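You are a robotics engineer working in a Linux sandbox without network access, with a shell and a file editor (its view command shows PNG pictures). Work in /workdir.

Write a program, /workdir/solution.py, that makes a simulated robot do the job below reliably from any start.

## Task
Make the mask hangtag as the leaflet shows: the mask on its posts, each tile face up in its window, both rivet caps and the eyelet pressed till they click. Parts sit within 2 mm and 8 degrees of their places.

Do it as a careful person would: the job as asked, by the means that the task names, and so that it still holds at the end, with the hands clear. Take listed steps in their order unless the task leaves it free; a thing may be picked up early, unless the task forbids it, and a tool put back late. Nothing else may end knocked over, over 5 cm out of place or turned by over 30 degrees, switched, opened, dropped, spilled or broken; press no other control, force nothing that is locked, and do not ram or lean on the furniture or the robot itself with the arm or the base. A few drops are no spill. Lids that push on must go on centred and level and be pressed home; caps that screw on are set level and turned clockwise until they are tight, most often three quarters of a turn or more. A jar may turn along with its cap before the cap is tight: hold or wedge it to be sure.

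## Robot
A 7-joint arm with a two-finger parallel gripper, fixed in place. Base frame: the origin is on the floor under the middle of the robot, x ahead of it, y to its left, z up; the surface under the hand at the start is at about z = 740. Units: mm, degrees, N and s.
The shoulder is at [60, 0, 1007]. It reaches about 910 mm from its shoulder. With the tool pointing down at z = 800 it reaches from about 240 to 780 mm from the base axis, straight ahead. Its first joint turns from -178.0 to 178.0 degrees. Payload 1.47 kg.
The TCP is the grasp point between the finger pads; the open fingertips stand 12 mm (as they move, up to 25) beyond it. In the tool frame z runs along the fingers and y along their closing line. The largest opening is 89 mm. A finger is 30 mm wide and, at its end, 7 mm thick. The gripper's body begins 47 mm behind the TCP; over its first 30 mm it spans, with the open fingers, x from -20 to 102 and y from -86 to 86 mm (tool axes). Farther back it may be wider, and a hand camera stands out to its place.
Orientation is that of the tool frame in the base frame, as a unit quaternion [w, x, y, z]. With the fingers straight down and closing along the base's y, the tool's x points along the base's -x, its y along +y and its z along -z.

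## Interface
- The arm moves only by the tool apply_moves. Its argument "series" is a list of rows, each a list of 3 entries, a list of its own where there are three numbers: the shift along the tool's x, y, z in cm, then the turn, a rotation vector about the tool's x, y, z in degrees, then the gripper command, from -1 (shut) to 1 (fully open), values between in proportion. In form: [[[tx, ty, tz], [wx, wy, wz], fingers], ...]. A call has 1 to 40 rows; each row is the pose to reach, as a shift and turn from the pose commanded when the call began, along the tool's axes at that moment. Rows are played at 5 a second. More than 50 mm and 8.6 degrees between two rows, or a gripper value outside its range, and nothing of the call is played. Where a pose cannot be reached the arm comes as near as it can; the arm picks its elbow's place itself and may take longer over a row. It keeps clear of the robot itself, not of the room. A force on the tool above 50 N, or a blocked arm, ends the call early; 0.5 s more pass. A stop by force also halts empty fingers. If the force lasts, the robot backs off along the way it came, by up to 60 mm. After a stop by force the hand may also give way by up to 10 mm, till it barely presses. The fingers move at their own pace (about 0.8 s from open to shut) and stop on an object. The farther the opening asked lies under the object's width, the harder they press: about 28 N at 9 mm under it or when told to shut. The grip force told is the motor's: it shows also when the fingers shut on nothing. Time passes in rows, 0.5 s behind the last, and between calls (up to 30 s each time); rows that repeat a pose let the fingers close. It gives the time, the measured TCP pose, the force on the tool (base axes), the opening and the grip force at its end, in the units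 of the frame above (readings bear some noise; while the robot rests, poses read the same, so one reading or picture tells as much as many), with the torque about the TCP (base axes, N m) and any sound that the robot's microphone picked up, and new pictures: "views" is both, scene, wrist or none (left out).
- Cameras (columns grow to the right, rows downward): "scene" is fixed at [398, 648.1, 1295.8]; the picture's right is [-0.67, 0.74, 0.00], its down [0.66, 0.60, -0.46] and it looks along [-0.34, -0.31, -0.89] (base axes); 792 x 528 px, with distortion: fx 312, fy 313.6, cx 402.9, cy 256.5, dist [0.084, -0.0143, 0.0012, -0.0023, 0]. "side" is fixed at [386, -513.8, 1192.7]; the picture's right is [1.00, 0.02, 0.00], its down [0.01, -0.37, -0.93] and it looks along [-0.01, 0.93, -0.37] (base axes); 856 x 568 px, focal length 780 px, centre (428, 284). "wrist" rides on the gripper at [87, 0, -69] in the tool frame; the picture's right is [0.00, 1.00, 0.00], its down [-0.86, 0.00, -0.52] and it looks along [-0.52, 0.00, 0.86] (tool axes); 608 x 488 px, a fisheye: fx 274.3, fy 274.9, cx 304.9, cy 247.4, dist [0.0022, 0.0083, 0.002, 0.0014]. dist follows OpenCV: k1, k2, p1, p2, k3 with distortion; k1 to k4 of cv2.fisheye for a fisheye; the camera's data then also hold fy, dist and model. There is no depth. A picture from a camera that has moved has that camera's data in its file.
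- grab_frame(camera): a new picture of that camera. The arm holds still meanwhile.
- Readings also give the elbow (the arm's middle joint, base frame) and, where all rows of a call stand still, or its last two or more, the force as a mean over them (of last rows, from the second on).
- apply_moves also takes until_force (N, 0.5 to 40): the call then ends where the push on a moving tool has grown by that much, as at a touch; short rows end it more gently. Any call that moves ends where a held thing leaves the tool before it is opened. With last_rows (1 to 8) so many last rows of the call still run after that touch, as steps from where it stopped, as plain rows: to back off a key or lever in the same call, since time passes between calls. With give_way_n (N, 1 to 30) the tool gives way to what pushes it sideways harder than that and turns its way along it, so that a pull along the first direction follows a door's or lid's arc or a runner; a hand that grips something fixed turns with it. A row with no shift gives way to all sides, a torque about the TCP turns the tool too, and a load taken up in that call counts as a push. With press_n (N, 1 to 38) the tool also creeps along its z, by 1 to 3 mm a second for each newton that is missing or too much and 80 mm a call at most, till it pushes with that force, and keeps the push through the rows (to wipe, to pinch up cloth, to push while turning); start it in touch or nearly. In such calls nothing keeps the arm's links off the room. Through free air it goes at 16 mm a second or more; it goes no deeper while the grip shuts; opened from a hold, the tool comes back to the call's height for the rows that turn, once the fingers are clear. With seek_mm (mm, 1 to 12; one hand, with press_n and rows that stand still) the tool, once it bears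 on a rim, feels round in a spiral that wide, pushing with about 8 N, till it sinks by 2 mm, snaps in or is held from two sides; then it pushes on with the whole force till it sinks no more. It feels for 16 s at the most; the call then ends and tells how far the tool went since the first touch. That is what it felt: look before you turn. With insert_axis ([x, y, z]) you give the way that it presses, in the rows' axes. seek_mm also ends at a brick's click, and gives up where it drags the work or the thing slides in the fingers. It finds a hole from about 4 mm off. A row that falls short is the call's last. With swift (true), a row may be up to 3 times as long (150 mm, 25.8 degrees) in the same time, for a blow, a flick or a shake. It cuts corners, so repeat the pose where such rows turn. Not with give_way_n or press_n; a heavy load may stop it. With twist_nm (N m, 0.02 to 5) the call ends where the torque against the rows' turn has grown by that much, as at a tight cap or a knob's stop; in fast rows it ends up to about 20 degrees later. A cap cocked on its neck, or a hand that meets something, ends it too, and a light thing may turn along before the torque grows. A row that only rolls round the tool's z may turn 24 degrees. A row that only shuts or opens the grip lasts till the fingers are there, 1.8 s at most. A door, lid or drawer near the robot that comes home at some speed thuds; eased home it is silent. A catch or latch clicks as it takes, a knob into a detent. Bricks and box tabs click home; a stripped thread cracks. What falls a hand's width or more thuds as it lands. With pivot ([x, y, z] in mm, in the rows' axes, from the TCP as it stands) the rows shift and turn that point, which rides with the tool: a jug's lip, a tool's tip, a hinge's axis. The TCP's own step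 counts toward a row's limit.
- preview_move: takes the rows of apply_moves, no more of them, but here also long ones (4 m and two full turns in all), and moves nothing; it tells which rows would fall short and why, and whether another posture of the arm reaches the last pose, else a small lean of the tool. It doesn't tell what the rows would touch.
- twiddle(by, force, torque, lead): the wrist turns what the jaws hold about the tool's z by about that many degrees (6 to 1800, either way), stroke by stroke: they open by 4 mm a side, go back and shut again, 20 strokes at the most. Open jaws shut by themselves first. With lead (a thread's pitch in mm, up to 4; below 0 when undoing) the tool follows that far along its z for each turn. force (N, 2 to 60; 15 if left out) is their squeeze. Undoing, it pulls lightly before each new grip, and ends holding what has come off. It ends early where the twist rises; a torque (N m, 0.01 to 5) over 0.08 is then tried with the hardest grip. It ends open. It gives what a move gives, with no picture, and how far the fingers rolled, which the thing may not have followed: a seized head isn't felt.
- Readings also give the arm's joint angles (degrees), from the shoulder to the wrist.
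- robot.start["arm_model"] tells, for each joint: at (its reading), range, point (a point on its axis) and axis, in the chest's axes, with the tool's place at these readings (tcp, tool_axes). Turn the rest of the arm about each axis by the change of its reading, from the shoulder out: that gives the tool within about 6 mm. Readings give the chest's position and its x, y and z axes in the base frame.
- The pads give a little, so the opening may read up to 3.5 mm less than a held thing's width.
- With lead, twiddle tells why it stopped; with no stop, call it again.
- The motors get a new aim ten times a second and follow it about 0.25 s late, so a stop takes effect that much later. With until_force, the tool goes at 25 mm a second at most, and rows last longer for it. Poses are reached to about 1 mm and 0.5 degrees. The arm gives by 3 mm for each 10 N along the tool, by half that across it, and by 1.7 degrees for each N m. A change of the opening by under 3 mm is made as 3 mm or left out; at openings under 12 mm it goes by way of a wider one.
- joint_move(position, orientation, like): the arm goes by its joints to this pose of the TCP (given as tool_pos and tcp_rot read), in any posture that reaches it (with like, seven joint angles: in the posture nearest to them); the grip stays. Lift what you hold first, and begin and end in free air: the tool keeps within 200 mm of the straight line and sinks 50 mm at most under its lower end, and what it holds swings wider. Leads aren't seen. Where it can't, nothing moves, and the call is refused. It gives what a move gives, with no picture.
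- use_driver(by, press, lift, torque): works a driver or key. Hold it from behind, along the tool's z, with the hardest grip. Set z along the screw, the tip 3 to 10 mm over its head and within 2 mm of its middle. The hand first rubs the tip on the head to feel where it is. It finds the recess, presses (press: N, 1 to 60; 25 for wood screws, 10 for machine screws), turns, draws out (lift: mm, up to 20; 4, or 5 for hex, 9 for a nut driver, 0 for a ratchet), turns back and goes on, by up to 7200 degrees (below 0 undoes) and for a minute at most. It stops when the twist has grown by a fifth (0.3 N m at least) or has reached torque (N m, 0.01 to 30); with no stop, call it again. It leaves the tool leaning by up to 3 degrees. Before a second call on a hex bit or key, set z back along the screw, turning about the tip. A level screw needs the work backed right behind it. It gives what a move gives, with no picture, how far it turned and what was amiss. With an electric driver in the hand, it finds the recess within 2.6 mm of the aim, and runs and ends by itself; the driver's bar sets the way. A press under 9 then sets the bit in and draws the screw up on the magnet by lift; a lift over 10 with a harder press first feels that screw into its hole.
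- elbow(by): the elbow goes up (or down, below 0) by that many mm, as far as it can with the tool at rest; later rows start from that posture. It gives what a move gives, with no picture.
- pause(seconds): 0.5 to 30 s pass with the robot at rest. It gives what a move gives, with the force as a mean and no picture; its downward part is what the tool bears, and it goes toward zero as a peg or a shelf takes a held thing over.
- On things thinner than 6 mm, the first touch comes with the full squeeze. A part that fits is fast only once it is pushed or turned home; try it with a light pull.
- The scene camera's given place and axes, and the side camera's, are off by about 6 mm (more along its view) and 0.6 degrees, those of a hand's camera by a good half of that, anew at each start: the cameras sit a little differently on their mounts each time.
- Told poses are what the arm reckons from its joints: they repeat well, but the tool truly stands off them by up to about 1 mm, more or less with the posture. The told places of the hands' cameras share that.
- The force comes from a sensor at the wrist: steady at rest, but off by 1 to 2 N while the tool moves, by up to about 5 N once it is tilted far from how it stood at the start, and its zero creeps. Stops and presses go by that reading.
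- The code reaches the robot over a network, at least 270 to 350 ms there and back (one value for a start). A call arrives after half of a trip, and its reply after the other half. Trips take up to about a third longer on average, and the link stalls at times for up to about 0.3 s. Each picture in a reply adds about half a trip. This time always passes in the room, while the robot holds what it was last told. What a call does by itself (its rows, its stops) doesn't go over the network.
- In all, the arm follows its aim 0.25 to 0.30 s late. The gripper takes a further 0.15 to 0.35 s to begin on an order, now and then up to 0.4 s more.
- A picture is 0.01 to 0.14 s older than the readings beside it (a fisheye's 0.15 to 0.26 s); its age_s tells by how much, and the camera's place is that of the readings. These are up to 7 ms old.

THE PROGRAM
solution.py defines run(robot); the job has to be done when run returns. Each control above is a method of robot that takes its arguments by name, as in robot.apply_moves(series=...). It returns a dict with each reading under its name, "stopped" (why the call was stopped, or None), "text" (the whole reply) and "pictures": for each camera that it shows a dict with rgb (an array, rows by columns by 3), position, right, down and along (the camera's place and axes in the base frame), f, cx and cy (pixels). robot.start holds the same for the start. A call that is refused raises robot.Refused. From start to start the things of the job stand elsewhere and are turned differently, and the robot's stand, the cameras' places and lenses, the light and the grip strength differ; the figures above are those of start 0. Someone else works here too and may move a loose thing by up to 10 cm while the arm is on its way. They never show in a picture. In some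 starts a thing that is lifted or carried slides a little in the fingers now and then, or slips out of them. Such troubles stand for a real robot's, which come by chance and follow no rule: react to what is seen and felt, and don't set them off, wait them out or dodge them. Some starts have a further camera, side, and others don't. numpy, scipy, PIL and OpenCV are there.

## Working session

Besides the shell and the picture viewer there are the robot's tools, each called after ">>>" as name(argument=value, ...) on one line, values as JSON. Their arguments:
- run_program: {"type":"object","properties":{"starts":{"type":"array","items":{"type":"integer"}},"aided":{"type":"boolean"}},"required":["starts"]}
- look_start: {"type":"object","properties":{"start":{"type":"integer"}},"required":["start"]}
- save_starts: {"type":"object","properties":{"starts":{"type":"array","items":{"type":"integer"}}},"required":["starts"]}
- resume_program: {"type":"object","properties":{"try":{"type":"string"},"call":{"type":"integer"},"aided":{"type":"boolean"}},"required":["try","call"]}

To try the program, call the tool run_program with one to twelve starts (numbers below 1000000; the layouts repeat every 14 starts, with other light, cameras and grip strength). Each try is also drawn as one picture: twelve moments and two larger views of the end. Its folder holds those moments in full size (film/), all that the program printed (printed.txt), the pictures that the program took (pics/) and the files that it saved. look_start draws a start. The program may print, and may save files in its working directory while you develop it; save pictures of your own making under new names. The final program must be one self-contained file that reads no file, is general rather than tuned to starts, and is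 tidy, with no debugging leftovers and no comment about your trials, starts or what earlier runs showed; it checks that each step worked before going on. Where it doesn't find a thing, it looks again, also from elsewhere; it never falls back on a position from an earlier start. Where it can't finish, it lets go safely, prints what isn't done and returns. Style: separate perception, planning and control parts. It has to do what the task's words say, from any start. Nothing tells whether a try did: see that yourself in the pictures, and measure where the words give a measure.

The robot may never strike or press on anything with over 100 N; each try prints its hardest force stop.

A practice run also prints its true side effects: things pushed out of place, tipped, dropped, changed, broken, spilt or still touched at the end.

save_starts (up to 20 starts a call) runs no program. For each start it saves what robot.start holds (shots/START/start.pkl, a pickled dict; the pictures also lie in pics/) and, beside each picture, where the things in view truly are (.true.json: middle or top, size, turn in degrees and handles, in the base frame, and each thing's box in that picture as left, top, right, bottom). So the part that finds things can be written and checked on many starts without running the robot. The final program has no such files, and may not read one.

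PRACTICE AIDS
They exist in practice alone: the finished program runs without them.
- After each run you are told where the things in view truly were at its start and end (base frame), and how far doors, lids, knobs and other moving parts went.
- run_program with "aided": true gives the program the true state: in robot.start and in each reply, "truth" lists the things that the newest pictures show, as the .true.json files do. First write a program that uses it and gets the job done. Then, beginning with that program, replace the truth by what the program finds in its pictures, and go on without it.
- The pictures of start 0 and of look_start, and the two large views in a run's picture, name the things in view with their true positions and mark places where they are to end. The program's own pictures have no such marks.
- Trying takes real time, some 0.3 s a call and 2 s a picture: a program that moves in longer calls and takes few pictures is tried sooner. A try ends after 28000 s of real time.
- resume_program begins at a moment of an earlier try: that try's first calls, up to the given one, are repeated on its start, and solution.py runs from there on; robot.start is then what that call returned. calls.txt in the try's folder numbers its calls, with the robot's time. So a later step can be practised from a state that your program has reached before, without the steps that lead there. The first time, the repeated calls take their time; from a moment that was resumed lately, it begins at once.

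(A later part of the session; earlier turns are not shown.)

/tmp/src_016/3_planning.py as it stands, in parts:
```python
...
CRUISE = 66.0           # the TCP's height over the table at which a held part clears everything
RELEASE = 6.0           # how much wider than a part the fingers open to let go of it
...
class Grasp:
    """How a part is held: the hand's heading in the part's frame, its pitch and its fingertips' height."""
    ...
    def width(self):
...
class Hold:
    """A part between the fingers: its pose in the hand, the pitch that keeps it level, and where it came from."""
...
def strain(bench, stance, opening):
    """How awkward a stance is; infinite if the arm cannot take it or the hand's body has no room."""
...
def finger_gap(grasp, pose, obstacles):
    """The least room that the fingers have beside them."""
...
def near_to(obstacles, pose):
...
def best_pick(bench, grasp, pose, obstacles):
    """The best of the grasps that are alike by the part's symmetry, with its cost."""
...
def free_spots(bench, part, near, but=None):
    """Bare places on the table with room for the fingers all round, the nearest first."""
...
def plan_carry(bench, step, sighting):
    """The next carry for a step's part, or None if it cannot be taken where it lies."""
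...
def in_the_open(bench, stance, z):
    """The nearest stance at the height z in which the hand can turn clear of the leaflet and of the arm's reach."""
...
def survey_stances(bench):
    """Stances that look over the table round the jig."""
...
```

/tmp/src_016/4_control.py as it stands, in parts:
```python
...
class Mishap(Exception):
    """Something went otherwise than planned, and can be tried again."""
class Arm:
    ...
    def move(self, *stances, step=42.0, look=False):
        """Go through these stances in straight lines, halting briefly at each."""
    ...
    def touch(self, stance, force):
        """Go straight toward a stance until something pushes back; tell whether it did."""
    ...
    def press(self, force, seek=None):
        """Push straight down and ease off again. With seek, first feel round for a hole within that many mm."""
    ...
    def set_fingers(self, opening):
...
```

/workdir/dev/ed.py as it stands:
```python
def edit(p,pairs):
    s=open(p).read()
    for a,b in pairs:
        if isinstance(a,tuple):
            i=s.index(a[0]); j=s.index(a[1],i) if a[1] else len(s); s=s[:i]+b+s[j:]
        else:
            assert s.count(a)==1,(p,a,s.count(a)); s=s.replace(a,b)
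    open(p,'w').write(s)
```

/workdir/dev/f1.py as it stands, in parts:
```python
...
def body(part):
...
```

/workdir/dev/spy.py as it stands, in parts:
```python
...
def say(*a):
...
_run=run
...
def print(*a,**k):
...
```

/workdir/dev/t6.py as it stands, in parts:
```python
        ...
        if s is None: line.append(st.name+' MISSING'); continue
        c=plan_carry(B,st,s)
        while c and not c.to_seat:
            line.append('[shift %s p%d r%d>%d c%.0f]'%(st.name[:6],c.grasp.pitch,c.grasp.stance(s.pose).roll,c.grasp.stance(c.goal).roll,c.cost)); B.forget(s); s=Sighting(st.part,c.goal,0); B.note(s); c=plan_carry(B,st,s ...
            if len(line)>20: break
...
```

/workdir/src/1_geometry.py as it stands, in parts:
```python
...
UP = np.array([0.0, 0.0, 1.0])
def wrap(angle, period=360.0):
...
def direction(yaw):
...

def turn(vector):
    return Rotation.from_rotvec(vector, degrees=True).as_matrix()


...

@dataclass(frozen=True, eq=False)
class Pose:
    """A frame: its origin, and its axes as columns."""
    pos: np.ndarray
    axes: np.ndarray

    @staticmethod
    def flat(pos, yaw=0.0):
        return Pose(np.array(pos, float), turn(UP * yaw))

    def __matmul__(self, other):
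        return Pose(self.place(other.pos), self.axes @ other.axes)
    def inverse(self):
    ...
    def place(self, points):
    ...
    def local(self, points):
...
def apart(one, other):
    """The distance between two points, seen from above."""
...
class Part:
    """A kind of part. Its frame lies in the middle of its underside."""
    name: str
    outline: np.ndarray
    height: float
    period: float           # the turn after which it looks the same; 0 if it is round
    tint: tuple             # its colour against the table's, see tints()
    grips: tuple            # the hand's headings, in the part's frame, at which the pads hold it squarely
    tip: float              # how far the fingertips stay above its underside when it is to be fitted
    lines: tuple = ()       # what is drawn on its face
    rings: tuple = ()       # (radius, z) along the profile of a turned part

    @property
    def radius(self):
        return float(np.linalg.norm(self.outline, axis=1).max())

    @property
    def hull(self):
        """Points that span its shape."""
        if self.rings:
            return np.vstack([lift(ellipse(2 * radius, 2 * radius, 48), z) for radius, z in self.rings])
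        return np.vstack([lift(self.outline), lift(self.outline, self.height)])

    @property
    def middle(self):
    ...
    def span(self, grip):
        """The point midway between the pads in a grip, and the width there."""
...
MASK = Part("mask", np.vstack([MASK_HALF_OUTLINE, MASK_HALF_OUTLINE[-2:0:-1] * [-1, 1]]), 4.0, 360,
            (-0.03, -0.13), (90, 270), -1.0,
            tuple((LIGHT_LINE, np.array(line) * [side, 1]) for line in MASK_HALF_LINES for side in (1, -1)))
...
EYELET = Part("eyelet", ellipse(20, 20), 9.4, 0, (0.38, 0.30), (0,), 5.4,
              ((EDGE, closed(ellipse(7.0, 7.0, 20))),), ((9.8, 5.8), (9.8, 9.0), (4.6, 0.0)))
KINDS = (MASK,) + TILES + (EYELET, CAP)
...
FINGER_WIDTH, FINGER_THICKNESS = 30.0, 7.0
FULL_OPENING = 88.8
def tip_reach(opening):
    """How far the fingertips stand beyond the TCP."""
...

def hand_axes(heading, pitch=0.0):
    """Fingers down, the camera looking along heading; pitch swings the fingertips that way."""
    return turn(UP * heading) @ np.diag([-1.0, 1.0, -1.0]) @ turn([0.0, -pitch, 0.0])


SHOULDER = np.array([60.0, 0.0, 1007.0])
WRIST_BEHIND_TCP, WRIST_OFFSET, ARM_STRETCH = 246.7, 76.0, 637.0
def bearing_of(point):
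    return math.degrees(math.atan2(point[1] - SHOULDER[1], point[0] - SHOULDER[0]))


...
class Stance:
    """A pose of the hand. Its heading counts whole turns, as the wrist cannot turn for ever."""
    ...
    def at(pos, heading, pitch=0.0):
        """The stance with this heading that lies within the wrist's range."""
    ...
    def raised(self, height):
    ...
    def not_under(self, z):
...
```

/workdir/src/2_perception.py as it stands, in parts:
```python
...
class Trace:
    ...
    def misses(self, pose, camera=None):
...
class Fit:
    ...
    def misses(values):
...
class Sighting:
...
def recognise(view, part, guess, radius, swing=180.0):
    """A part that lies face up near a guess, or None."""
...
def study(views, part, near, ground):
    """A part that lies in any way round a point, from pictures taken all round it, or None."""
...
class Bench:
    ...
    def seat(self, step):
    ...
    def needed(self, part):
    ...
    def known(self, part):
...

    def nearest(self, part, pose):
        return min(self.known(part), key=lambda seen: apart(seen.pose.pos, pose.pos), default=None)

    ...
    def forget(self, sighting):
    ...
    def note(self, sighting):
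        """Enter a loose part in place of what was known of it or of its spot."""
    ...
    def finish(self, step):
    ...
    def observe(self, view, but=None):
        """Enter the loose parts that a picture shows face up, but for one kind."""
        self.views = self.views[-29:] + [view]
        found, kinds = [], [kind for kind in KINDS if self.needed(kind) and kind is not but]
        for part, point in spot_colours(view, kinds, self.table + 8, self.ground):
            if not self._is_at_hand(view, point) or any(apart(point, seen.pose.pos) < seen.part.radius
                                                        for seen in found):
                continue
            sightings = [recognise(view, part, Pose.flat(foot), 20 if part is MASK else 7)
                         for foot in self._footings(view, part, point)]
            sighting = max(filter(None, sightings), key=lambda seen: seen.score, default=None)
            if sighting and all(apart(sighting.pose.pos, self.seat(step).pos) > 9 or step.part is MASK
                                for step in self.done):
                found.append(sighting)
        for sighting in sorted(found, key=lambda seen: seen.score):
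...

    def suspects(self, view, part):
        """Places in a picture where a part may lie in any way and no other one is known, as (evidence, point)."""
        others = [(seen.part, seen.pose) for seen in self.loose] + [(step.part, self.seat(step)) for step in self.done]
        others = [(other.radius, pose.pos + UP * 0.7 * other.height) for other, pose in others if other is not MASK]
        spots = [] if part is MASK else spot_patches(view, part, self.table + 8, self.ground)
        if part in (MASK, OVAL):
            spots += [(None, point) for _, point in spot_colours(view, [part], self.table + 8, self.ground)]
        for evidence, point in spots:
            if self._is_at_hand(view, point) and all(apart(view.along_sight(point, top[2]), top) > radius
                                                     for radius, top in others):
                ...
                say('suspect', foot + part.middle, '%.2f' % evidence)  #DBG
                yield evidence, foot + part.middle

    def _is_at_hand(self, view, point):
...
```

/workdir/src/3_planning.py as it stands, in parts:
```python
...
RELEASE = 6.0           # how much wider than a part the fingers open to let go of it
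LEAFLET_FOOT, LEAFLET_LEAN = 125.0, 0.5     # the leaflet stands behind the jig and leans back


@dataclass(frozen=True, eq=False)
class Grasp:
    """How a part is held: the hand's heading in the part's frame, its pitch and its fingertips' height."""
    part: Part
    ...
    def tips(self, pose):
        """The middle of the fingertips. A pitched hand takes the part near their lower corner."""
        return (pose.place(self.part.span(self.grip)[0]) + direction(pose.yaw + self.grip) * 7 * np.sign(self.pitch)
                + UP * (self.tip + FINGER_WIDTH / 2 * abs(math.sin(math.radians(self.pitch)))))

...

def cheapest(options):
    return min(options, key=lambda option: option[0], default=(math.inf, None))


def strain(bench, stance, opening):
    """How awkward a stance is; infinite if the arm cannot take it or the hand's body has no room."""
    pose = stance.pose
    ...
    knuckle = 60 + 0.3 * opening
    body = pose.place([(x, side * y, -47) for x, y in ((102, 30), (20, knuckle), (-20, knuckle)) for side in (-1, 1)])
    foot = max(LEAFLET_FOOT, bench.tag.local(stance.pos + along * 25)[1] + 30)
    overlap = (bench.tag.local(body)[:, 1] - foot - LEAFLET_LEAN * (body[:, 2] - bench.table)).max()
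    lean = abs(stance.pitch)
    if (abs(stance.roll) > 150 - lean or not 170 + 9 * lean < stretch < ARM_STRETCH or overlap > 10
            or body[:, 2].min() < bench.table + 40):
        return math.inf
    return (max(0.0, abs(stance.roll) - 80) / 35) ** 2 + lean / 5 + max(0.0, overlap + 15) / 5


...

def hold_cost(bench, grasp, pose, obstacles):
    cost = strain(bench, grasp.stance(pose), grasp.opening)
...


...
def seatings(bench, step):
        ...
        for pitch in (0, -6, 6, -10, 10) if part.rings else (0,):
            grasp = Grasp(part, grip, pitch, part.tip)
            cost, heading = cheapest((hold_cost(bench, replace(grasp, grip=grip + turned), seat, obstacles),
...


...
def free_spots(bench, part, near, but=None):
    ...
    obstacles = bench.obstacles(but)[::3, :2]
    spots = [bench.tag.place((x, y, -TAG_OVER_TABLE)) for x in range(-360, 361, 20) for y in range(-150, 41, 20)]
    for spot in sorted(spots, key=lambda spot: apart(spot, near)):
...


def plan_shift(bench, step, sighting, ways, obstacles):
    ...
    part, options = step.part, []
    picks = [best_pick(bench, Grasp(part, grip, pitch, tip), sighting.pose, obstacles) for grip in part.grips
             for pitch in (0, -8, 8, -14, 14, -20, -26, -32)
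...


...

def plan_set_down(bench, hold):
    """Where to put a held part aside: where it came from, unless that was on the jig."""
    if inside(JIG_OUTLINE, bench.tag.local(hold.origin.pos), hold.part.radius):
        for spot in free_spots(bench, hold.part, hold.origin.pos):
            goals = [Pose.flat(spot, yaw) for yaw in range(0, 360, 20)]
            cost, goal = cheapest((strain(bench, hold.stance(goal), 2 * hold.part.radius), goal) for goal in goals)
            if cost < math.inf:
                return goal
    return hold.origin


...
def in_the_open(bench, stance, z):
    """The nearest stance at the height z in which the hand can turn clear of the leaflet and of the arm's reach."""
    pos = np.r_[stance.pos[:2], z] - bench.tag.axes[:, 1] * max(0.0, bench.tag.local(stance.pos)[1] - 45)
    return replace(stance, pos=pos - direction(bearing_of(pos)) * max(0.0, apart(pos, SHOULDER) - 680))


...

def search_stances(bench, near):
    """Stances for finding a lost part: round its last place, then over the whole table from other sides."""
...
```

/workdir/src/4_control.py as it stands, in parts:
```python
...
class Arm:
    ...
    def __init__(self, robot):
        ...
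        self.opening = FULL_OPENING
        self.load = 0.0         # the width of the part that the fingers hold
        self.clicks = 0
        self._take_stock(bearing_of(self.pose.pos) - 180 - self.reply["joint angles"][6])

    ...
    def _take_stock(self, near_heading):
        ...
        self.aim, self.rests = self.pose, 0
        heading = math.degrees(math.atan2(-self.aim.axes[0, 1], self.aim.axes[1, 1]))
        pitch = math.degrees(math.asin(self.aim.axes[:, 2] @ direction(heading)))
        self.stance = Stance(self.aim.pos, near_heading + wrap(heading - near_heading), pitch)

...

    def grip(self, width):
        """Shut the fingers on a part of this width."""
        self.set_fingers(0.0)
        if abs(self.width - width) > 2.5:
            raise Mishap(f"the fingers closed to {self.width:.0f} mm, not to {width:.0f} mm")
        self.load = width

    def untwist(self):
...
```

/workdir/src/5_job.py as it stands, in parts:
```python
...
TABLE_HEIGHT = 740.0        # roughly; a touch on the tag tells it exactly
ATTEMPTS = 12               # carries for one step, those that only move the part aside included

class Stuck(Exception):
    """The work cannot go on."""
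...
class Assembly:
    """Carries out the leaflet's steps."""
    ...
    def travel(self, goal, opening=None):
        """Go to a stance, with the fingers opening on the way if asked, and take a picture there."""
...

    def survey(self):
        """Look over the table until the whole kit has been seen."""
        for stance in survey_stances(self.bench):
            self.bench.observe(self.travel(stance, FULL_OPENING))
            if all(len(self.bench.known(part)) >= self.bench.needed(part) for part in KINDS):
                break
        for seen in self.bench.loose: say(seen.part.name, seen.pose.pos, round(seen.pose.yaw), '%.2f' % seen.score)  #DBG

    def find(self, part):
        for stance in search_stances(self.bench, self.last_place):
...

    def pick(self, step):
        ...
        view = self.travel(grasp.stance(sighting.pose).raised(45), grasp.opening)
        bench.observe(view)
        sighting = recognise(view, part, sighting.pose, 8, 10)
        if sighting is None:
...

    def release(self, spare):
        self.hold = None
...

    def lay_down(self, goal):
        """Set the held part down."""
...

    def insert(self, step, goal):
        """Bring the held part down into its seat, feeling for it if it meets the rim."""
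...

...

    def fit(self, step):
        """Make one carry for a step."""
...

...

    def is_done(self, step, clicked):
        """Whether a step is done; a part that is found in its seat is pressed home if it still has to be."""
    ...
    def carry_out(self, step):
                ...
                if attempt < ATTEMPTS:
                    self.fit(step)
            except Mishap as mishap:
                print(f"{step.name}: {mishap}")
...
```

```bash
cd /workdir && cp -r src /tmp/src_018pre && cat > /tmp/ed1.py <<'E'
import sys; sys.path.insert(0,'dev')
from ed import edit
edit('src/1_geometry.py',[
('''def turn(vector):''','''def yaw_of(vector):
    return math.degrees(math.atan2(vector[1], vector[0]))


def turn(vector):'''),
('''    return math.degrees(math.atan2(point[1] - SHOULDER[1], point[0] - SHOULDER[0]))''','''    return yaw_of(point - SHOULDER)'''),
('''def hand_axes(heading''','''def hand_boxes(opening):
    """Boxes round the fingers' links, the gripper's body and the wrist, as (least, greatest) in the tool frame."""
    return np.array([((left, -half, rear), (right, half, front)) for left, right, half, rear, front in (
        (-20, 20, opening / 2 + 24, -47, -1), (-20, 20, opening / 2 + 60, -47, -17),
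        (-20, 102, 86, -77, -47), (-50, 110, 60, -300, -77))])


def hand_axes(heading'''),
])
edit('src/3_planning.py',[
('''the leaflet stands behind the jig and leans back
''','''the leaflet stands behind the jig and leans back

# Ways to turn a fallen part, the easiest first: the pitch to take it, the pitch to set it down, Grasp.aside.
TURNOVERS = ((0, 0, 0), (0, 0, -10), (0, 0, 10), (0, -25, -8), (0, -45, -10), (0, -60, -10),
             (16, -62, -5), (27, -62, 1), (30, -62, 9))
'''),
('''    tip: float
    spare: float = RELEASE      # how much wider than the part the fingers stand before they close
''','''    tip: float
    aside: float                # how far ahead of the part the middle of the fingertips stands
    spare: float = RELEASE      # how much wider than the part the fingers stand before they close

    @staticmethod
    def low(part, grip, pitch, tip):
        """The grasp in which a pitched hand has the part near its fingertips' lower corner."""
        return Grasp(part, grip, pitch, tip, np.sign(pitch) * np.interp(abs(pitch), (10, 20), (7, 10)))
'''),
('''        """The middle of the fingertips. A pitched hand takes the part near their lower corner."""
        return (pose.place(self.part.span(self.grip)[0]) + direction(pose.yaw + self.grip) * 7 * np.sign(self.pitch)
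''','''        """The middle of the fingertips."""
        return (pose.place(self.part.span(self.grip)[0]) + direction(pose.yaw + self.grip) * self.aside
'''),
('''def cheapest(options):''','''@dataclass(frozen=True, eq=False)
class Flanks:
    """Two opposite sides of a fallen part, and the upright block that the part fills."""
    block: Part
    frame: Pose         # the block's, with x along the heading of a hand that closes on these sides
    sides: tuple        # the corners of each side
    lean: float         # how far the part's face is tipped toward that heading
    skew: float         # the sine of the angle by which the sides are off upright


def cheapest(options):'''),
('''    """How awkward a stance is; infinite if the arm cannot take it or the hand's body has no room."""''','''    """How awkward a stance is; infinite if the arm cannot take it or the hand would meet the leaflet."""'''),
('''    body = pose.place([(x, side * y, -47) for x, y in ((102, 30), (20, knuckle), (-20, knuckle)) for side in (-1, 1)])
''','''    body = pose.place([(x, side * y, z) for side in (-1, 1)
                       for x, y, z in ((102, 30, -47), (20, knuckle, -47), (-20, knuckle, -47), (0, 50, -250))])
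'''),
('''    if (abs(stance.roll) > 150 - lean or not 170 + 9 * lean < stretch < ARM_STRETCH or overlap > 10
            or body[:, 2].min() < bench.table + 40):
''','''    if abs(stance.roll) > 150 - lean or not 170 + 9 * min(lean, 26) < stretch < ARM_STRETCH or overlap > 10:
'''),
('''def hold_cost(''','''def has_room(stance, opening, obstacles):
    """Whether the hand behind the fingers keeps off the obstacles."""
    points = stance.pose.local(obstacles)
    return not any(((points > least - 4) & (points < greatest + 4)).all(axis=1).any()
                   for least, greatest in hand_boxes(opening))


def hold_cost('''),
('''            grasp = Grasp(part, grip, pitch, part.tip)''','''            grasp = Grasp.low(part, grip, pitch, part.tip)'''),
('''for x in range(-360, 361, 20) for y''','''for x in range(-300, 301, 20) for y'''),
('''best_pick(bench, Grasp(part, grip, pitch, tip), sighting.pose''','''best_pick(bench, Grasp.low(part, grip, pitch, tip), sighting.pose'''),
('''def plan_set_down(bench, hold):
    """Where to put a held part aside: where it came from, unless that was on the jig."""''','''def flanks_of(sighting):
    """The pairs of a part's sides that stand about upright, each for both headings of the hand."""
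    part, pose = sighting.part, sighting.pose
    corners = pose.place(part.hull)
    for grip in {(grip + turned) % 180 for grip in part.grips + (0, 90) for turned in part.turns}:
        across = pose.axes @ direction(grip + 90)
        extent = corners @ across
        sides = (corners[extent > extent.max() - 0.15], corners[extent < extent.min() + 0.15])
        x, y, _ = (sides[0].mean(axis=0) + sides[1].mean(axis=0)) / 2
        for turned in (-90, 90) if abs(across[2]) < 0.6 else ():
            frame = Pose.flat((x, y, corners[:, 2].min()), yaw_of(across) + turned)
            block = replace(part, outline=frame.local(corners)[:, :2], height=np.ptp(corners[:, 2]), period=360)
            ahead, _, up = pose.axes[:, 2] @ frame.axes
            yield Flanks(block, frame, sides, yaw_of((up, ahead)), abs(across[2]))


def pad_depth(grasp, flanks):
    """How far the pads reach over the worse of two sides."""
    pads = Pose(grasp.tips(flanks.frame), grasp.stance(flanks.frame).pose.axes)
    return min(np.minimum(FINGER_WIDTH / 2 - np.abs(x), -z).max() for x, _, z in (pads.local(side).T
                                                                                  for side in flanks.sides))


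def flank_pick(bench, flanks, pitch, aside, obstacles):
    """The lowest grasp on a part's flanks for which the hand has room, with its cost."""
    near = near_to(obstacles, flanks.frame)
    for tip in np.arange(0.8, flanks.block.height, 1.5):
        cost, grasp = best_pick(bench, Grasp(flanks.block, 0, pitch, tip, aside), flanks.frame, near)
        depth = pad_depth(grasp, flanks)
        if depth < 0.5:
            break
        if cost < math.inf and has_room(grasp.stance(flanks.frame), grasp.opening, obstacles):
            return cost + 10 * flanks.skew + 5 * max(0.0, 3 - depth) ** 2, grasp
    return math.inf, None


def tilt_cost(part, tilt):
    """What is left to do for a part let go at this tilt: it drops face up, or on its side, or on its face."""
    return tilt / 10 + 25 * np.searchsorted((15, 95) if part is EYELET else (40, 105), tilt)


def landing(bench, held, grasp, pitch, spots, obstacles):
    """A stance of this pitch that sets a part, given by its corners in the tool frame, down on one of the spots."""
    tips = [(side * FINGER_WIDTH / 2, 0, tip_reach(grasp.width)) for side in (-1, 1)]
    for spot, roll in itertools.product(spots, (-75, 75)):
        heading = bearing_of(spot) - 180 - roll
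        hand = Pose(np.zeros(3), hand_axes(heading, pitch))
        foot = np.r_[hand.place(held.mean(axis=0))[:2], hand.place(np.vstack([held, tips]))[:, 2].min()]
        stance = Stance.at(spot - foot, heading, pitch)
        if strain(bench, stance, grasp.width) < math.inf and has_room(stance, grasp.width + 12, obstacles):
            return stance
    return None


def plan_turnover(bench, sighting):
    """A carry to bare table that turns a fallen part's face upward, as (grasp, its frame, landing), or None."""
    part, obstacles, options = sighting.part, bench.obstacles(sighting), []
    for flanks in flanks_of(sighting):
        for rank, (take, put, aside) in enumerate(TURNOVERS):
            cost, grasp = flank_pick(bench, flanks, take, aside, obstacles)
            if grasp:
                cost += rank / 2 + tilt_cost(part, abs(wrap(flanks.lean + take - put)))
                options.append((cost, grasp, flanks.frame, put))
    spots = list(itertools.islice(free_spots(bench, part, sighting.pose.pos, sighting), 0, 120, 2))
    for cost, grasp, frame, put in sorted(options, key=lambda option: option[0]):
        held = grasp.stance(frame).pose.local(sighting.pose.place(part.hull))
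        stance = landing(bench, held, grasp, put, spots, obstacles)
        if stance:
            say('turnover cost %.1f tilt %.0f take %d put %d aside %d tip %.1f width %.1f spare %.1f rolls %d %d' % (cost, sighting.pose.tilt, grasp.pitch, put, grasp.aside, grasp.tip, grasp.width, grasp.spare, grasp.stance(frame).roll, stance.roll), frame.pos, stance.pos)  #DBG
            return grasp, frame, stance
    return None


def plan_set_down(bench, hold):
    """The stance that puts a held part aside: where it came from, unless that was on the jig."""'''),
('''            goals = [Pose.flat(spot, yaw) for yaw in range(0, 360, 20)]
            cost, goal = cheapest((strain(bench, hold.stance(goal), 2 * hold.part.radius), goal) for goal in goals)
            if cost < math.inf:
                return goal
    return hold.origin
''','''            stances = [hold.stance(Pose.flat(spot, yaw)) for yaw in range(0, 360, 20)]
            cost, stance = cheapest((strain(bench, stance, 2 * hold.part.radius), stance) for stance in stances)
            if cost < math.inf:
                return stance
    return hold.stance(hold.origin)
'''),
('''    """The nearest stance at the height z in which the hand can turn clear of the leaflet and of the arm's reach."""
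    pos = np.r_[stance.pos[:2], z] - bench.tag.axes[:, 1] * max(0.0, bench.tag.local(stance.pos)[1] - 45)
    return replace(stance, pos=pos - direction(bearing_of(pos)) * max(0.0, apart(pos, SHOULDER) - 680))
''','''    """The nearest stance at the height z in which the hand can turn, clear of the leaflet and within reach."""
    pos = np.r_[stance.pos[:2], z] - bench.tag.axes[:, 1] * max(0.0, bench.tag.local(stance.pos)[1] - 45)
    return Stance(pos - direction(bearing_of(pos)) * max(0.0, apart(pos, SHOULDER) - 680),
                  stance.heading, stance.pitch if -35 < stance.pitch < 15 else 0.0)
'''),
('''def search_stances(''','''def study_stances(bench, spot, roll):
    """Stances that look at a spot from all round, the first on the side to which the wrist is rolled."""
    return [in_the_open(bench, Stance.at(spot, bearing_of(spot) - 180 - side * math.copysign(1, roll)),
                        bench.table + 76) for side in (135, 45, -45, -135)]


def search_stances('''),
])
edit('src/2_perception.py',[
('''    def suspects(self, view, part):
        """Places in a picture where a part may lie in any way and no other one is known, as (evidence, point)."""
        others = [(seen.part, seen.pose) for seen in self.loose] + [(step.part, self.seat(step)) for step in self.done]
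        others = [(other.radius, pose.pos + UP * 0.7 * other.height) for other, pose in others if other is not MASK]
''','''    def _small_parts(self):
        """The parts whose poses are known, loose or fitted, but for the mask, on which others may lie."""
        placed = [(seen.part, seen.pose) for seen in self.loose] + [(step.part, self.seat(step)) for step in self.done]
        return [(part, pose) for part, pose in placed if part is not MASK]

    def suspects(self, view, part):
        """Places in a picture where a part may lie in any way and no other one is known, the likeliest first."""
        others = [(other.radius, pose.pos + UP * 0.7 * other.height) for other, pose in self._small_parts()]
'''),
('''        for evidence, point in spots:
''','''        suspects = []
        for evidence, point in spots:
'''),
('''                yield evidence, foot + part.middle
''','''                suspects.append((evidence, foot + part.middle))
        return [point for evidence, point in sorted(suspects, key=lambda pair: -pair[0]) if evidence > 0.5]

    def identify(self, views, part, point):
        """The part as it lies round a point, or None if it is not there or is one that was known."""
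        sighting = study(views, part, point, self.ground)
        if sighting and all(np.linalg.norm(sighting.pose.place(part.middle) - pose.place(other.middle)) > 8
                            for other, pose in self._small_parts()):
            return sighting
        return None
'''),
('''self.views[-29:]''','''self.views[-39:]'''),
])
edit('src/4_control.py',[
('''            self.load = 0.0
            raise Mishap("it slipped out of the fingers")''','''            self.load = self.width if self.width > 6 else 0.0
            raise Mishap("it slipped")'''),
('''    def grip(self, width):
        """Shut the fingers on a part of this width."""
        self.set_fingers(0.0)
        if abs(self.width - width) > 2.5:''','''    def grip(self, width, slack):
        """Shut the fingers on a part of this width, give or take slack."""
        self.set_fingers(0.0)
        if abs(self.width - width) > slack:'''),
('''        self.load = width
''','''        self.load = self.width
'''),
('''        heading = math.degrees(math.atan2(-self.aim.axes[0, 1], self.aim.axes[1, 1]))
''','''        heading = yaw_of(self.aim.axes[:, 1]) - 90
'''),
])
edit('src/5_job.py',[
('ATTEMPTS = 12 ','ATTEMPTS = 16 '),
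('''    def survey(self):
        """Look over the table until the whole kit has been seen."""
        for stance in survey_stances(self.bench):
            self.bench.observe(self.travel(stance, FULL_OPENING))
            if all(len(self.bench.known(part)) >= self.bench.needed(part) for part in KINDS):
''','''    def survey(self, but=None):
        """Look over the table until the whole kit has been seen."""
        for stance in survey_stances(self.bench):
            self.bench.observe(self.travel(stance, FULL_OPENING), but)
            if not any(self.bench.misses(part) for part in KINDS):
'''),
(('    def find(self, part):','    def release(self'),'''    def search(self, part):
        """Look for a part that is not where it was, and study how it lies; None if it is not found."""
        bench, tried = self.bench, []
        for stance in search_stances(bench, self.last_place):
            view = self.travel(stance, FULL_OPENING)
            say('search', stance.pos)  #DBG
            bench.observe(view, but=part)
            for point in bench.suspects(view, part):
                if all(apart(point, earlier) > 10 for earlier in tried):
                    tried.append(point)
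                    views = [self.travel(side) for side in study_stances(bench, point, self.arm.stance.roll)]
                    sighting = bench.identify(views, part, point)
                    true_study(self.arm, part, sighting)  #DBG
                    if sighting:
                        return sighting
        return None

    def find(self, part):
        """The part that is next to be taken. A lost one goes first, as it may lie in the way."""
        sighting = self.search(part) if self.bench.misses(part) else None
        sighting = sighting or self.bench.nearest(part, self.bench.tag)
        if sighting is None:
            raise Stuck(f"the {part.name} was not found")
        self.last_place = sighting.pose.pos
        self.bench.forget(sighting)
        return sighting

    def take(self, grasp, pose, slack):
        """Come down on a part from above and grip it."""
        arm, stance = self.arm, grasp.stance(pose)
        arm.move(stance.raised(45), stance.raised(grasp.part.height + 4 - grasp.tip))
        if arm.touch(stance, 4.0):
            say('touched at', arm.pose.pos - stance.pos)  #DBG
            if arm.pose.pos[2] > stance.pos[2] + 2:
                raise Mishap("the fingers came down on something")
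            arm.move(arm.stance.raised(1.5))
        arm.grip(grasp.width, slack)
        before, square = arm.pose.inverse() @ pose, stance.pose.inverse() @ pose
        centred = np.array([before.pos[0], square.pos[1], before.pos[2]])
        self.hold = Hold(grasp.part, Pose(centred, square.axes), grasp.pitch, pose)

    def pick(self, grasp, pose):
        """Take a part that lies face up, after a close look at it."""
        bench = self.bench
        view = self.travel(grasp.stance(pose).raised(45), grasp.opening)
        bench.observe(view, but=grasp.part)
        sighting = recognise(view, grasp.part, pose, 8, 10)
        if sighting is None:
            raise Mishap("it no longer lies where it was seen")
        if finger_gap(grasp, sighting.pose, near_to(bench.obstacles(), sighting.pose)) < 0.5:
            bench.note(sighting)
            raise Mishap("something lies in the fingers' way")
        self.take(grasp, sighting.pose, 2.5)

'''),
(('    def lay_down(self','    def insert(self'),'''    def lay_down(self, stance):
        """Set the held part down in a stance."""
        self.travel(stance.raised(22))
        self.arm.touch(stance.raised(-4), 3.0)
        self.last_place = (self.arm.pose @ self.hold.pose).pos
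        self.release(12.0)

    def turn_over(self, sighting):
        """Bring a part that has fallen or is hemmed in to bare table, with its face turned further up."""
        plan = plan_turnover(self.bench, sighting)
        if plan is None:
            self.survey(but=sighting.part)
            raise Mishap("there is no way to take it where it lies")
        grasp, frame, put = plan
        self.travel(grasp.stance(frame).raised(45), grasp.opening)
        self.take(grasp, frame, 6.0)
        self.lay_down(put)

'''),
(('    def fit(self, step):','    def is_done(self'),'''    def fit(self, step, goal):
        """Put the held part into its seat."""
        clicks = self.arm.clicks
        self.insert(step, goal)
        if step.clicks and self.arm.clicks == clicks:
            self.arm.press(15.0)
            say('grip press', self.arm.pose.pos, self.arm.clicks - clicks)  #DBG
        self.release(RELEASE)
        self.last_place = goal.pos

    def advance(self, step):
        """Make one carry for a step: to the part's seat if that can be done, else to a better place."""
        sighting = self.find(step.part)
        carry = plan_carry(self.bench, step, sighting) if sighting.pose.tilt < 1 else None
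        if carry is None:
            self.turn_over(sighting)
            return
        grasp = carry.grasp; say('plan', 'seat' if carry.to_seat else 'shift', 'cost %.1f grip %d pitch %d tip %.1f spare %.1f rolls %d %d' % (carry.cost, grasp.grip, grasp.pitch, grasp.tip, grasp.spare, grasp.stance(sighting.pose).roll, grasp.stance(carry.goal).roll), sighting.pose.pos, carry.goal.pos)  #DBG
        self.pick(carry.grasp, sighting.pose)
        if carry.to_seat:
            self.fit(step, carry.goal)
        else:
            self.lay_down(self.hold.stance(carry.goal))
            self.bench.note(Sighting(step.part, carry.goal, 0.0))

    def free_hand(self):
        """Put down or let go of whatever is between the fingers."""
        if self.hold and self.arm.load:
            self.lay_down(plan_set_down(self.bench, self.hold))
        elif self.arm.opening == 0:
            if self.hold:
                self.last_place = self.arm.pose.pos
            self.release(8.0)

'''),
('''                    self.fit(step)
''','''                    self.advance(step)
'''),
('''            bench.observe(view)
        return False''','''            bench.observe(view, but=step.part)
        return False'''),
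])
edit('src/2_perception.py',[
('''    def nearest(self, part, pose):''','''    def misses(self, part):
        return len(self.known(part)) < self.needed(part)

    def nearest(self, part, pose):'''),
])
E
python3 /tmp/ed1.py && cat >> dev/spy.py <<'E'
def true_study(arm,part,s):
    for t in arm.reply.get('truth',[]):
        if part.name in t['name'] and apart(t['centre'],arm.pose.pos)<120: say('  true',t['centre'],'tilt',t['tilt'],'yaw',t['yaw'],'| seen yaw %.0f'%s.pose.yaw if s else '| none')
E
./build.sh dev && grep -n "but=None\|, sighting)\|obstacles(" src/3_planning.py src/2_perception.py | cut -c1-150 && python3 dev/t6.py 2>&1 | cut -c1-260
```

```text
1851 solution.py
src/3_planning.py:144:    obstacles = near_to(bench.obstacles(jig=False, but=bench.nearest(part, seat)), seat)
src/3_planning.py:165:def free_spots(bench, part, near, but=None):
src/3_planning.py:167:    obstacles = bench.obstacles(but)[::3, :2]
src/3_planning.py:182:    for spot in itertools.islice(free_spots(bench, part, sighting.pose.pos, sighting), 0, 9, 4):
src/3_planning.py:195:def plan_carry(bench, step, sighting):
src/3_planning.py:198:    obstacles = near_to(bench.obstacles(sighting), sighting.pose)
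src/3_planning.py:259:def plan_turnover(bench, sighting):
src/3_planning.py:261:    part, obstacles, options = sighting.part, bench.obstacles(sighting), []
src/3_planning.py:268:    spots = list(itertools.islice(free_spots(bench, part, sighting.pose.pos, sighting), 0, 120, 2))
src/2_perception.py:541:    def forget(self, sighting):
src/2_perception.py:544:    def note(self, sighting):
src/2_perception.py:555:    def observe(self, view, but=None):
src/2_perception.py:641:    def obstacles(self, but=None, jig=True):
007_start1 [] 3.8 1.4 mas 0, upp 0, [shift lower  p-14 r-32>-21 c13], low 0, rou 0, ova 4, squ 0, tri 0, arc 0, obl 0, eye 1
007_start2 [] 4.4 0.3 mas 0, upp 4, low 0, rou 0, ova 0, squ 0, tri 0, arc 0, obl 0, eye 1
008_start4 [] 3.7 0.4 mas 0, upp 0, low 0, rou 0, ova 1, squ 0, tri 0, [shift arched p0 r62>-13 c6], arc 0, obl 0, eye 3 p6 r86
008_start5 [] 4.1 0.4 mas 0, upp 0, low 0, rou 0, ova 0, squ 0, tri 0, [shift arched p0 r67>-21 c6], arc 0, obl 0, eye 1
008_start6 [] 4.0 0.3 mas 0, upp 3, low 0, rou 0, ova 0, squ 0, tri 0, arc 0, obl 4, eye 1
008_start7 [] 4.7 0.4 mas 0, upp 0, low 0, rou 0, ova 0, squ 0, tri 0, [shift arched p-20 r15>-20 c15], arc 0, obl 1, eye 1
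008_start8 [] 4.8 0.3 mas 0, upp 0, low 0, rou 0, ova 0, squ 0, tri 0, arc 1, obl 0, eye 4 p-6 r56
008_start9 [] 4.8 0.3 mas 0, upp 0, low 3 p-6 r33, rou 0, ova 0, squ 0, tri 0, arc 0, obl 0, eye 4 p-6 r-58
008_start10 [] 4.6 0.4 mas 0, upp 0, low 0, rou 0, ova 0, squ 0, tri 0, [shift arched p-26 r-7>-13 c17], arc 0, obl 0, eye 4 p-6 r-58
008_start11 [] 3.5 0.3 mas 0, upp 0, low 0, rou 0, ova 0, squ 0, tri 0, arc 5, obl 0, eye 1
008_start12 [] 3.4 0.3 mas 0, upp 0, low 0, rou 3, ova 0, squ 0, tri 0, arc 2, obl 0, eye 1
008_start13 [] 3.9 0.3 mas 0, upp 0, low 0, rou 0, ova 0, squ 3, tri 0, arc 0, obl 6, eye 1
008_start14 [] 3.3 0.3 mas 0, upp 0, low 0, rou 0, ova 0, squ 0, tri 0, arc 3, obl 0, eye 1
```

```bash
cd /workdir && cat > /tmp/ed2.py <<'E'
import sys; sys.path.insert(0,'dev')
from ed import edit
edit('src/3_planning.py',[
('bench.obstacles(jig=False, but=bench.nearest(part, seat))','bench.obstacles(jig=False)'),
('def free_spots(bench, part, near, but=None):','def free_spots(bench, part, near):'),
('bench.obstacles(but)[','bench.obstacles()['),
('free_spots(bench, part, sighting.pose.pos, sighting), 0, 9, 4)','free_spots(bench, part, sighting.pose.pos), 0, 9, 4)'),
('near_to(bench.obstacles(sighting), sighting.pose)','near_to(bench.obstacles(), sighting.pose)'),
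('sighting.part, bench.obstacles(sighting), []','sighting.part, bench.obstacles(), []'),
('free_spots(bench, part, sighting.pose.pos, sighting), 0, 120','free_spots(bench, part, sighting.pose.pos), 0, 120'),
])
edit('src/2_perception.py',[
('def obstacles(self, but=None, jig=True):','def obstacles(self, jig=True):'),
(''' for seen in self.loose
                 if seen is not but]''',''' for seen in self.loose]'''),
])
edit('src/5_job.py',[
('''                    if sighting:
                        return sighting
''','''                    if sighting:
                        bench.note(sighting)
                        return sighting
'''),
])
edit('dev/t6.py',[('        c=plan_carry(B,st,s)\n        while','        B.forget(s); c=plan_carry(B,st,s)\n        while'),('B.note(s); c=','c=')])
E
python3 /tmp/ed2.py && cat > dev/e9.py <<'E'
# every step's first carry to the seat ends in a deliberate drop; the job then has to recover by itself
def work(robot):
    rng=np.random.default_rng(int(abs(robot.start['joint angles'][0])*1000+robot.start['pictures']['wrist']['f']*100))
    fit0=Assembly.fit; dropped=set()
    def fit(self,step,goal):
        if step in dropped or rng.random()>SHARE: dropped.add(step); return fit0(self,step,goal)
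        dropped.add(step); arm,b=self.arm,self.bench
        mode=rng.choice(MODES); end=self.hold.stance(goal); start=arm.stance
        if mode=='way':
            f=rng.uniform(0,1); s=Stance(start.pos+(end.pos-start.pos)*f,start.heading+(end.heading-start.heading)*f,start.pitch)
            s=in_the_open(b,s,b.table+CRUISE); self.travel(s)
        elif mode=='seat':
            s=end.raised(step.entry+rng.uniform(9,25)); s=replace(s,pos=s.pos+np.r_[rng.normal(0,3,2),0]); self.travel(s)
        else:
            spot=b.tag.place((rng.uniform(-65,65),rng.uniform(-115,20),0)) if mode=='tag' else next(free_spots(b,step.part,b.tag.place((rng.choice([-200,200]),-60,0))))
            s=Stance.at(np.r_[spot[:2],b.table+(CRUISE if mode=='tag' else rng.uniform(40,60))],bearing_of(spot)-180-rng.choice([-70,70]),-rng.uniform(20,45) if mode=='tag' else -rng.uniform(45,62)); self.travel(s)
        arm.set_fingers(min(88,arm.width+14)); arm.move(s.not_under(b.table+CRUISE)); arm.set_fingers(0.0)
        say('DROP',mode,s.pos,'%.0f'%s.pitch); raise Mishap('dropped on purpose')
    Assembly.fit=fit
    out0=Assembly.carry_out
    def carry_out(self,step):
        try: out0(self,step)
        except Stuck as e:
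            print('STUCK',e)
            if step.part is MASK: raise
            self.free_hand(); self.bench.finish(step)
    Assembly.carry_out=carry_out
    Assembly.review=lambda self: None
    _run(robot)
E
cat > /tmp/x.py <<'E'
SHARE=1.0; MODES=['way','way','seat','tag','table']
E
cat dev/e9.py /tmp/x.py > /tmp/h.py && ./build.sh dev /tmp/h.py
```

```text
1881 solution.py
```

>>> run_program(starts=[56,57,58], aided=true)

```text
start 56: the program ran to its end; ended at 135 s after 40 calls; force stops 0; side effects: none; picture: runs/018_start56/film.png
truly, at the start (base frame, mm): chipboard mask middle [283.0, 509.0, 756.0], turned -45.0 degrees; round tile middle [500.0, 92.0, 745.0], turned 174.0 degrees; square tile middle [433.0, 79.0, 745.0], turned 79.0 degrees; oval tile middle [539.0, 231.0, 745.0], turned 63.0 degrees; oblong tile middle [481.0, 213.0, 745.0], turned 136.0 degrees; arched tile middle [592.0, 131.0, 745.0], turned 61.0 degrees; triangular tile middle [396.0, 187.0, 745.0], turned 113.0 degrees; rivet cap middle [472.0, 259.0, 745.0], turned -121.0 degrees; rivet cap middle [171.0, 306.0, 745.0], turned 133.0 degrees; eyelet middle [162.0, 531.0, 745.0], turned 36.0 degrees; jumbo hangtag middle [392.0, 350.0, 757.0], turned -45.0 degrees
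truly, at the end (base frame, mm): chipboard mask middle [348.0, 338.0, 766.0], turned -46.0 degrees; round tile middle [500.0, 92.0, 745.0], turned 174.0 degrees; square tile middle [433.0, 79.0, 745.0], turned 79.0 degrees; oval tile middle [539.0, 231.0, 745.0], turned 63.0 degrees; oblong tile middle [481.0, 213.0, 745.0], turned 136.0 degrees; arched tile middle [592.0, 131.0, 745.0], turned 61.0 degrees; triangular tile middle [396.0, 187.0, 745.0], turned 113.0 degrees; rivet cap middle [472.0, 259.0, 745.0], turned -121.0 degrees; rivet cap middle [171.0, 306.0, 745.0], turned 133.0 degrees; eyelet middle [162.0, 531.0, 745.0], turned 36.0 degrees; jumbo hangtag middle [392.0, 350.0, 757.0], turned -45.0 degrees; hangtag leaflet middle [609.0, 608.0, 873.0], turned -44.0 degrees
mask: dropped on purpose
Stopped: 1.0653704420281653 is not a number from -1 to 1
Not done: mask, upper rivet cap, lower rivet cap, round tile, oval tile, square tile, triangular tile, arched tile, oblong tile, eyelet

start 57: the program ran to its end; ended at 2043 s after 634 calls; force stops 0; side effects: none; picture: runs/018_start57/film.png
truly, at the start (base frame, mm): chipboard mask middle [246.0, 624.0, 756.0], turned -40.0 degrees; round tile middle [433.0, 330.0, 745.0], turned -129.0 degrees; square tile middle [528.0, 287.0, 745.0], turned -116.0 degrees; oval tile middle [537.0, 375.0, 745.0], turned 36.0 degrees; oblong tile middle [214.0, 344.0, 745.0], turned -114.0 degrees; arched tile middle [262.0, 515.0, 745.0], turned -82.0 degrees; triangular tile middle [343.0, 203.0, 745.0], turned -96.0 degrees; rivet cap middle [388.0, 319.0, 745.0], turned -125.0 degrees; rivet cap middle [285.0, 716.0, 745.0], turned 1.0 degrees; eyelet middle [183.0, 535.0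, 745.0], turned 137.0 degrees; spacer middle [640.0, 4.0, 744.0], turned -45.0 degrees; blue ring middle [707.0, 57.0, 749.0], turned -45.0 degrees; spacer middle [686.0, -42.0, 744.0], turned -45.0 degrees; green ring middle [771.0, 121.0, 749.0], turned -45.0 degrees; jumbo hangtag middle [357.0, 456.0, 757.0], turned -45.0 degrees; screw handle middle [778.0, -14.0, 767.0], turned -45.0 degrees
truly, at the end (base frame, mm): chipboard mask middle [313.0, 439.0, 757.0], turned -45.0 degrees; round tile middle [422.0, 470.0, 757.0], turned -105.0 degrees; square tile middle [401.0, 450.0, 757.0], turned -45.0 degrees; oval tile middle [382.0, 431.0, 757.0], turned 135.0 degrees; oblong tile middle [362.0, 410.0, 757.0], turned -44.0 degrees; arched tile middle [342.0, 390.0, 757.0], turned -45.0 degrees; triangular tile middle [320.0, 372.0, 757.0], turned 75.0 degrees; rivet cap middle [334.0, 460.0, 764.0], turned 7.0 degrees; rivet cap middle [290.0, 417.0, 764.0], turned -16.0 degrees; eyelet middle [86.0, 537.0, 745.0], turned 155.0 degrees; jumbo hangtag middle [357.0, 456.0, 757.0], turned -45.0 degrees
mask: dropped on purpose
mask: something lies in the fingers' way
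upper rivet cap: dropped on purpose
lower rivet cap: dropped on purpose
round tile: dropped on purpose
oval tile: dropped on purpose
square tile: it slipped
triangular tile: it slipped
arched tile: dropped on purpose
oblong tile: dropped on purpose
eyelet: dropped on purpose
eyelet: it slipped
STUCK the eyelet could not be fitted
The hangtag is complete.

start 58: the program ran to its end; ended at 429 s after 99 calls; force stops 0; side effects: none; picture: runs/018_start58/film.png
truly, at the start (base frame, mm): chipboard mask middle [323.0, 546.0, 756.0], turned -41.0 degrees; round tile middle [543.0, 295.0, 745.0], turned 61.0 degrees; square tile middle [478.0, 99.0, 745.0], turned 126.0 degrees; oval tile middle [450.0, 226.0, 745.0], turned -54.0 degrees; oblong tile middle [619.0, 123.0, 745.0], turned -129.0 degrees; arched tile middle [701.0, 101.0, 745.0], turned 15.0 degrees; triangular tile middle [488.0, 284.0, 745.0], turned -112.0 degrees; rivet cap middle [400.0, 583.0, 745.0], turned -180.0 degrees; rivet cap middle [251.0, 624.0, 745.0], turned -12.0 degrees; eyelet middle [225.0, 430.0, 745.0], turned 149.0 degrees; jumbo hangtag middle [428.0, 386.0, 757.0], turned -45.0 degrees
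truly, at the end (base frame, mm): chipboard mask middle [180.0, 505.0, 742.0], turned 61.0 degrees; round tile middle [543.0, 295.0, 745.0], turned 61.0 degrees; square tile middle [478.0, 99.0, 745.0], turned 126.0 degrees; oval tile middle [450.0, 226.0, 745.0], turned -54.0 degrees; oblong tile middle [619.0, 123.0, 745.0], turned -129.0 degrees; arched tile middle [701.0, 101.0, 745.0], turned 15.0 degrees; triangular tile middle [488.0, 284.0, 745.0], turned -112.0 degrees; rivet cap middle [400.0, 583.0, 745.0], turned -180.0 degrees; rivet cap middle [251.0, 624.0, 745.0], turned -12.0 degrees; eyelet middle [225.0, 430.0, 745.0], turned 149.0 degrees; green ring middle [841.0, 50.0, 749.0], turned -45.0 degrees; blue ring middle [778.0, -14.0, 749.0], turned -45.0 degrees; spacer middle [711.0, -67.0, 744.0], turned -45.0 degrees; red ring middle [905.0, -14.0, 749.0], turned -45.0 degrees; screw handle middle [849.0, -85.0, 767.0], turned -45.0 degrees; spacer middle [757.0, -113.0, 744.0], turned -45.0 degrees
mask: dropped on purpose
STUCK the mask was not found
Stopped: the mask was not found
Not done: mask, upper rivet cap, lower rivet cap, round tile, oval tile, square tile, triangular tile, arched tile, oblong tile, eyelet
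```

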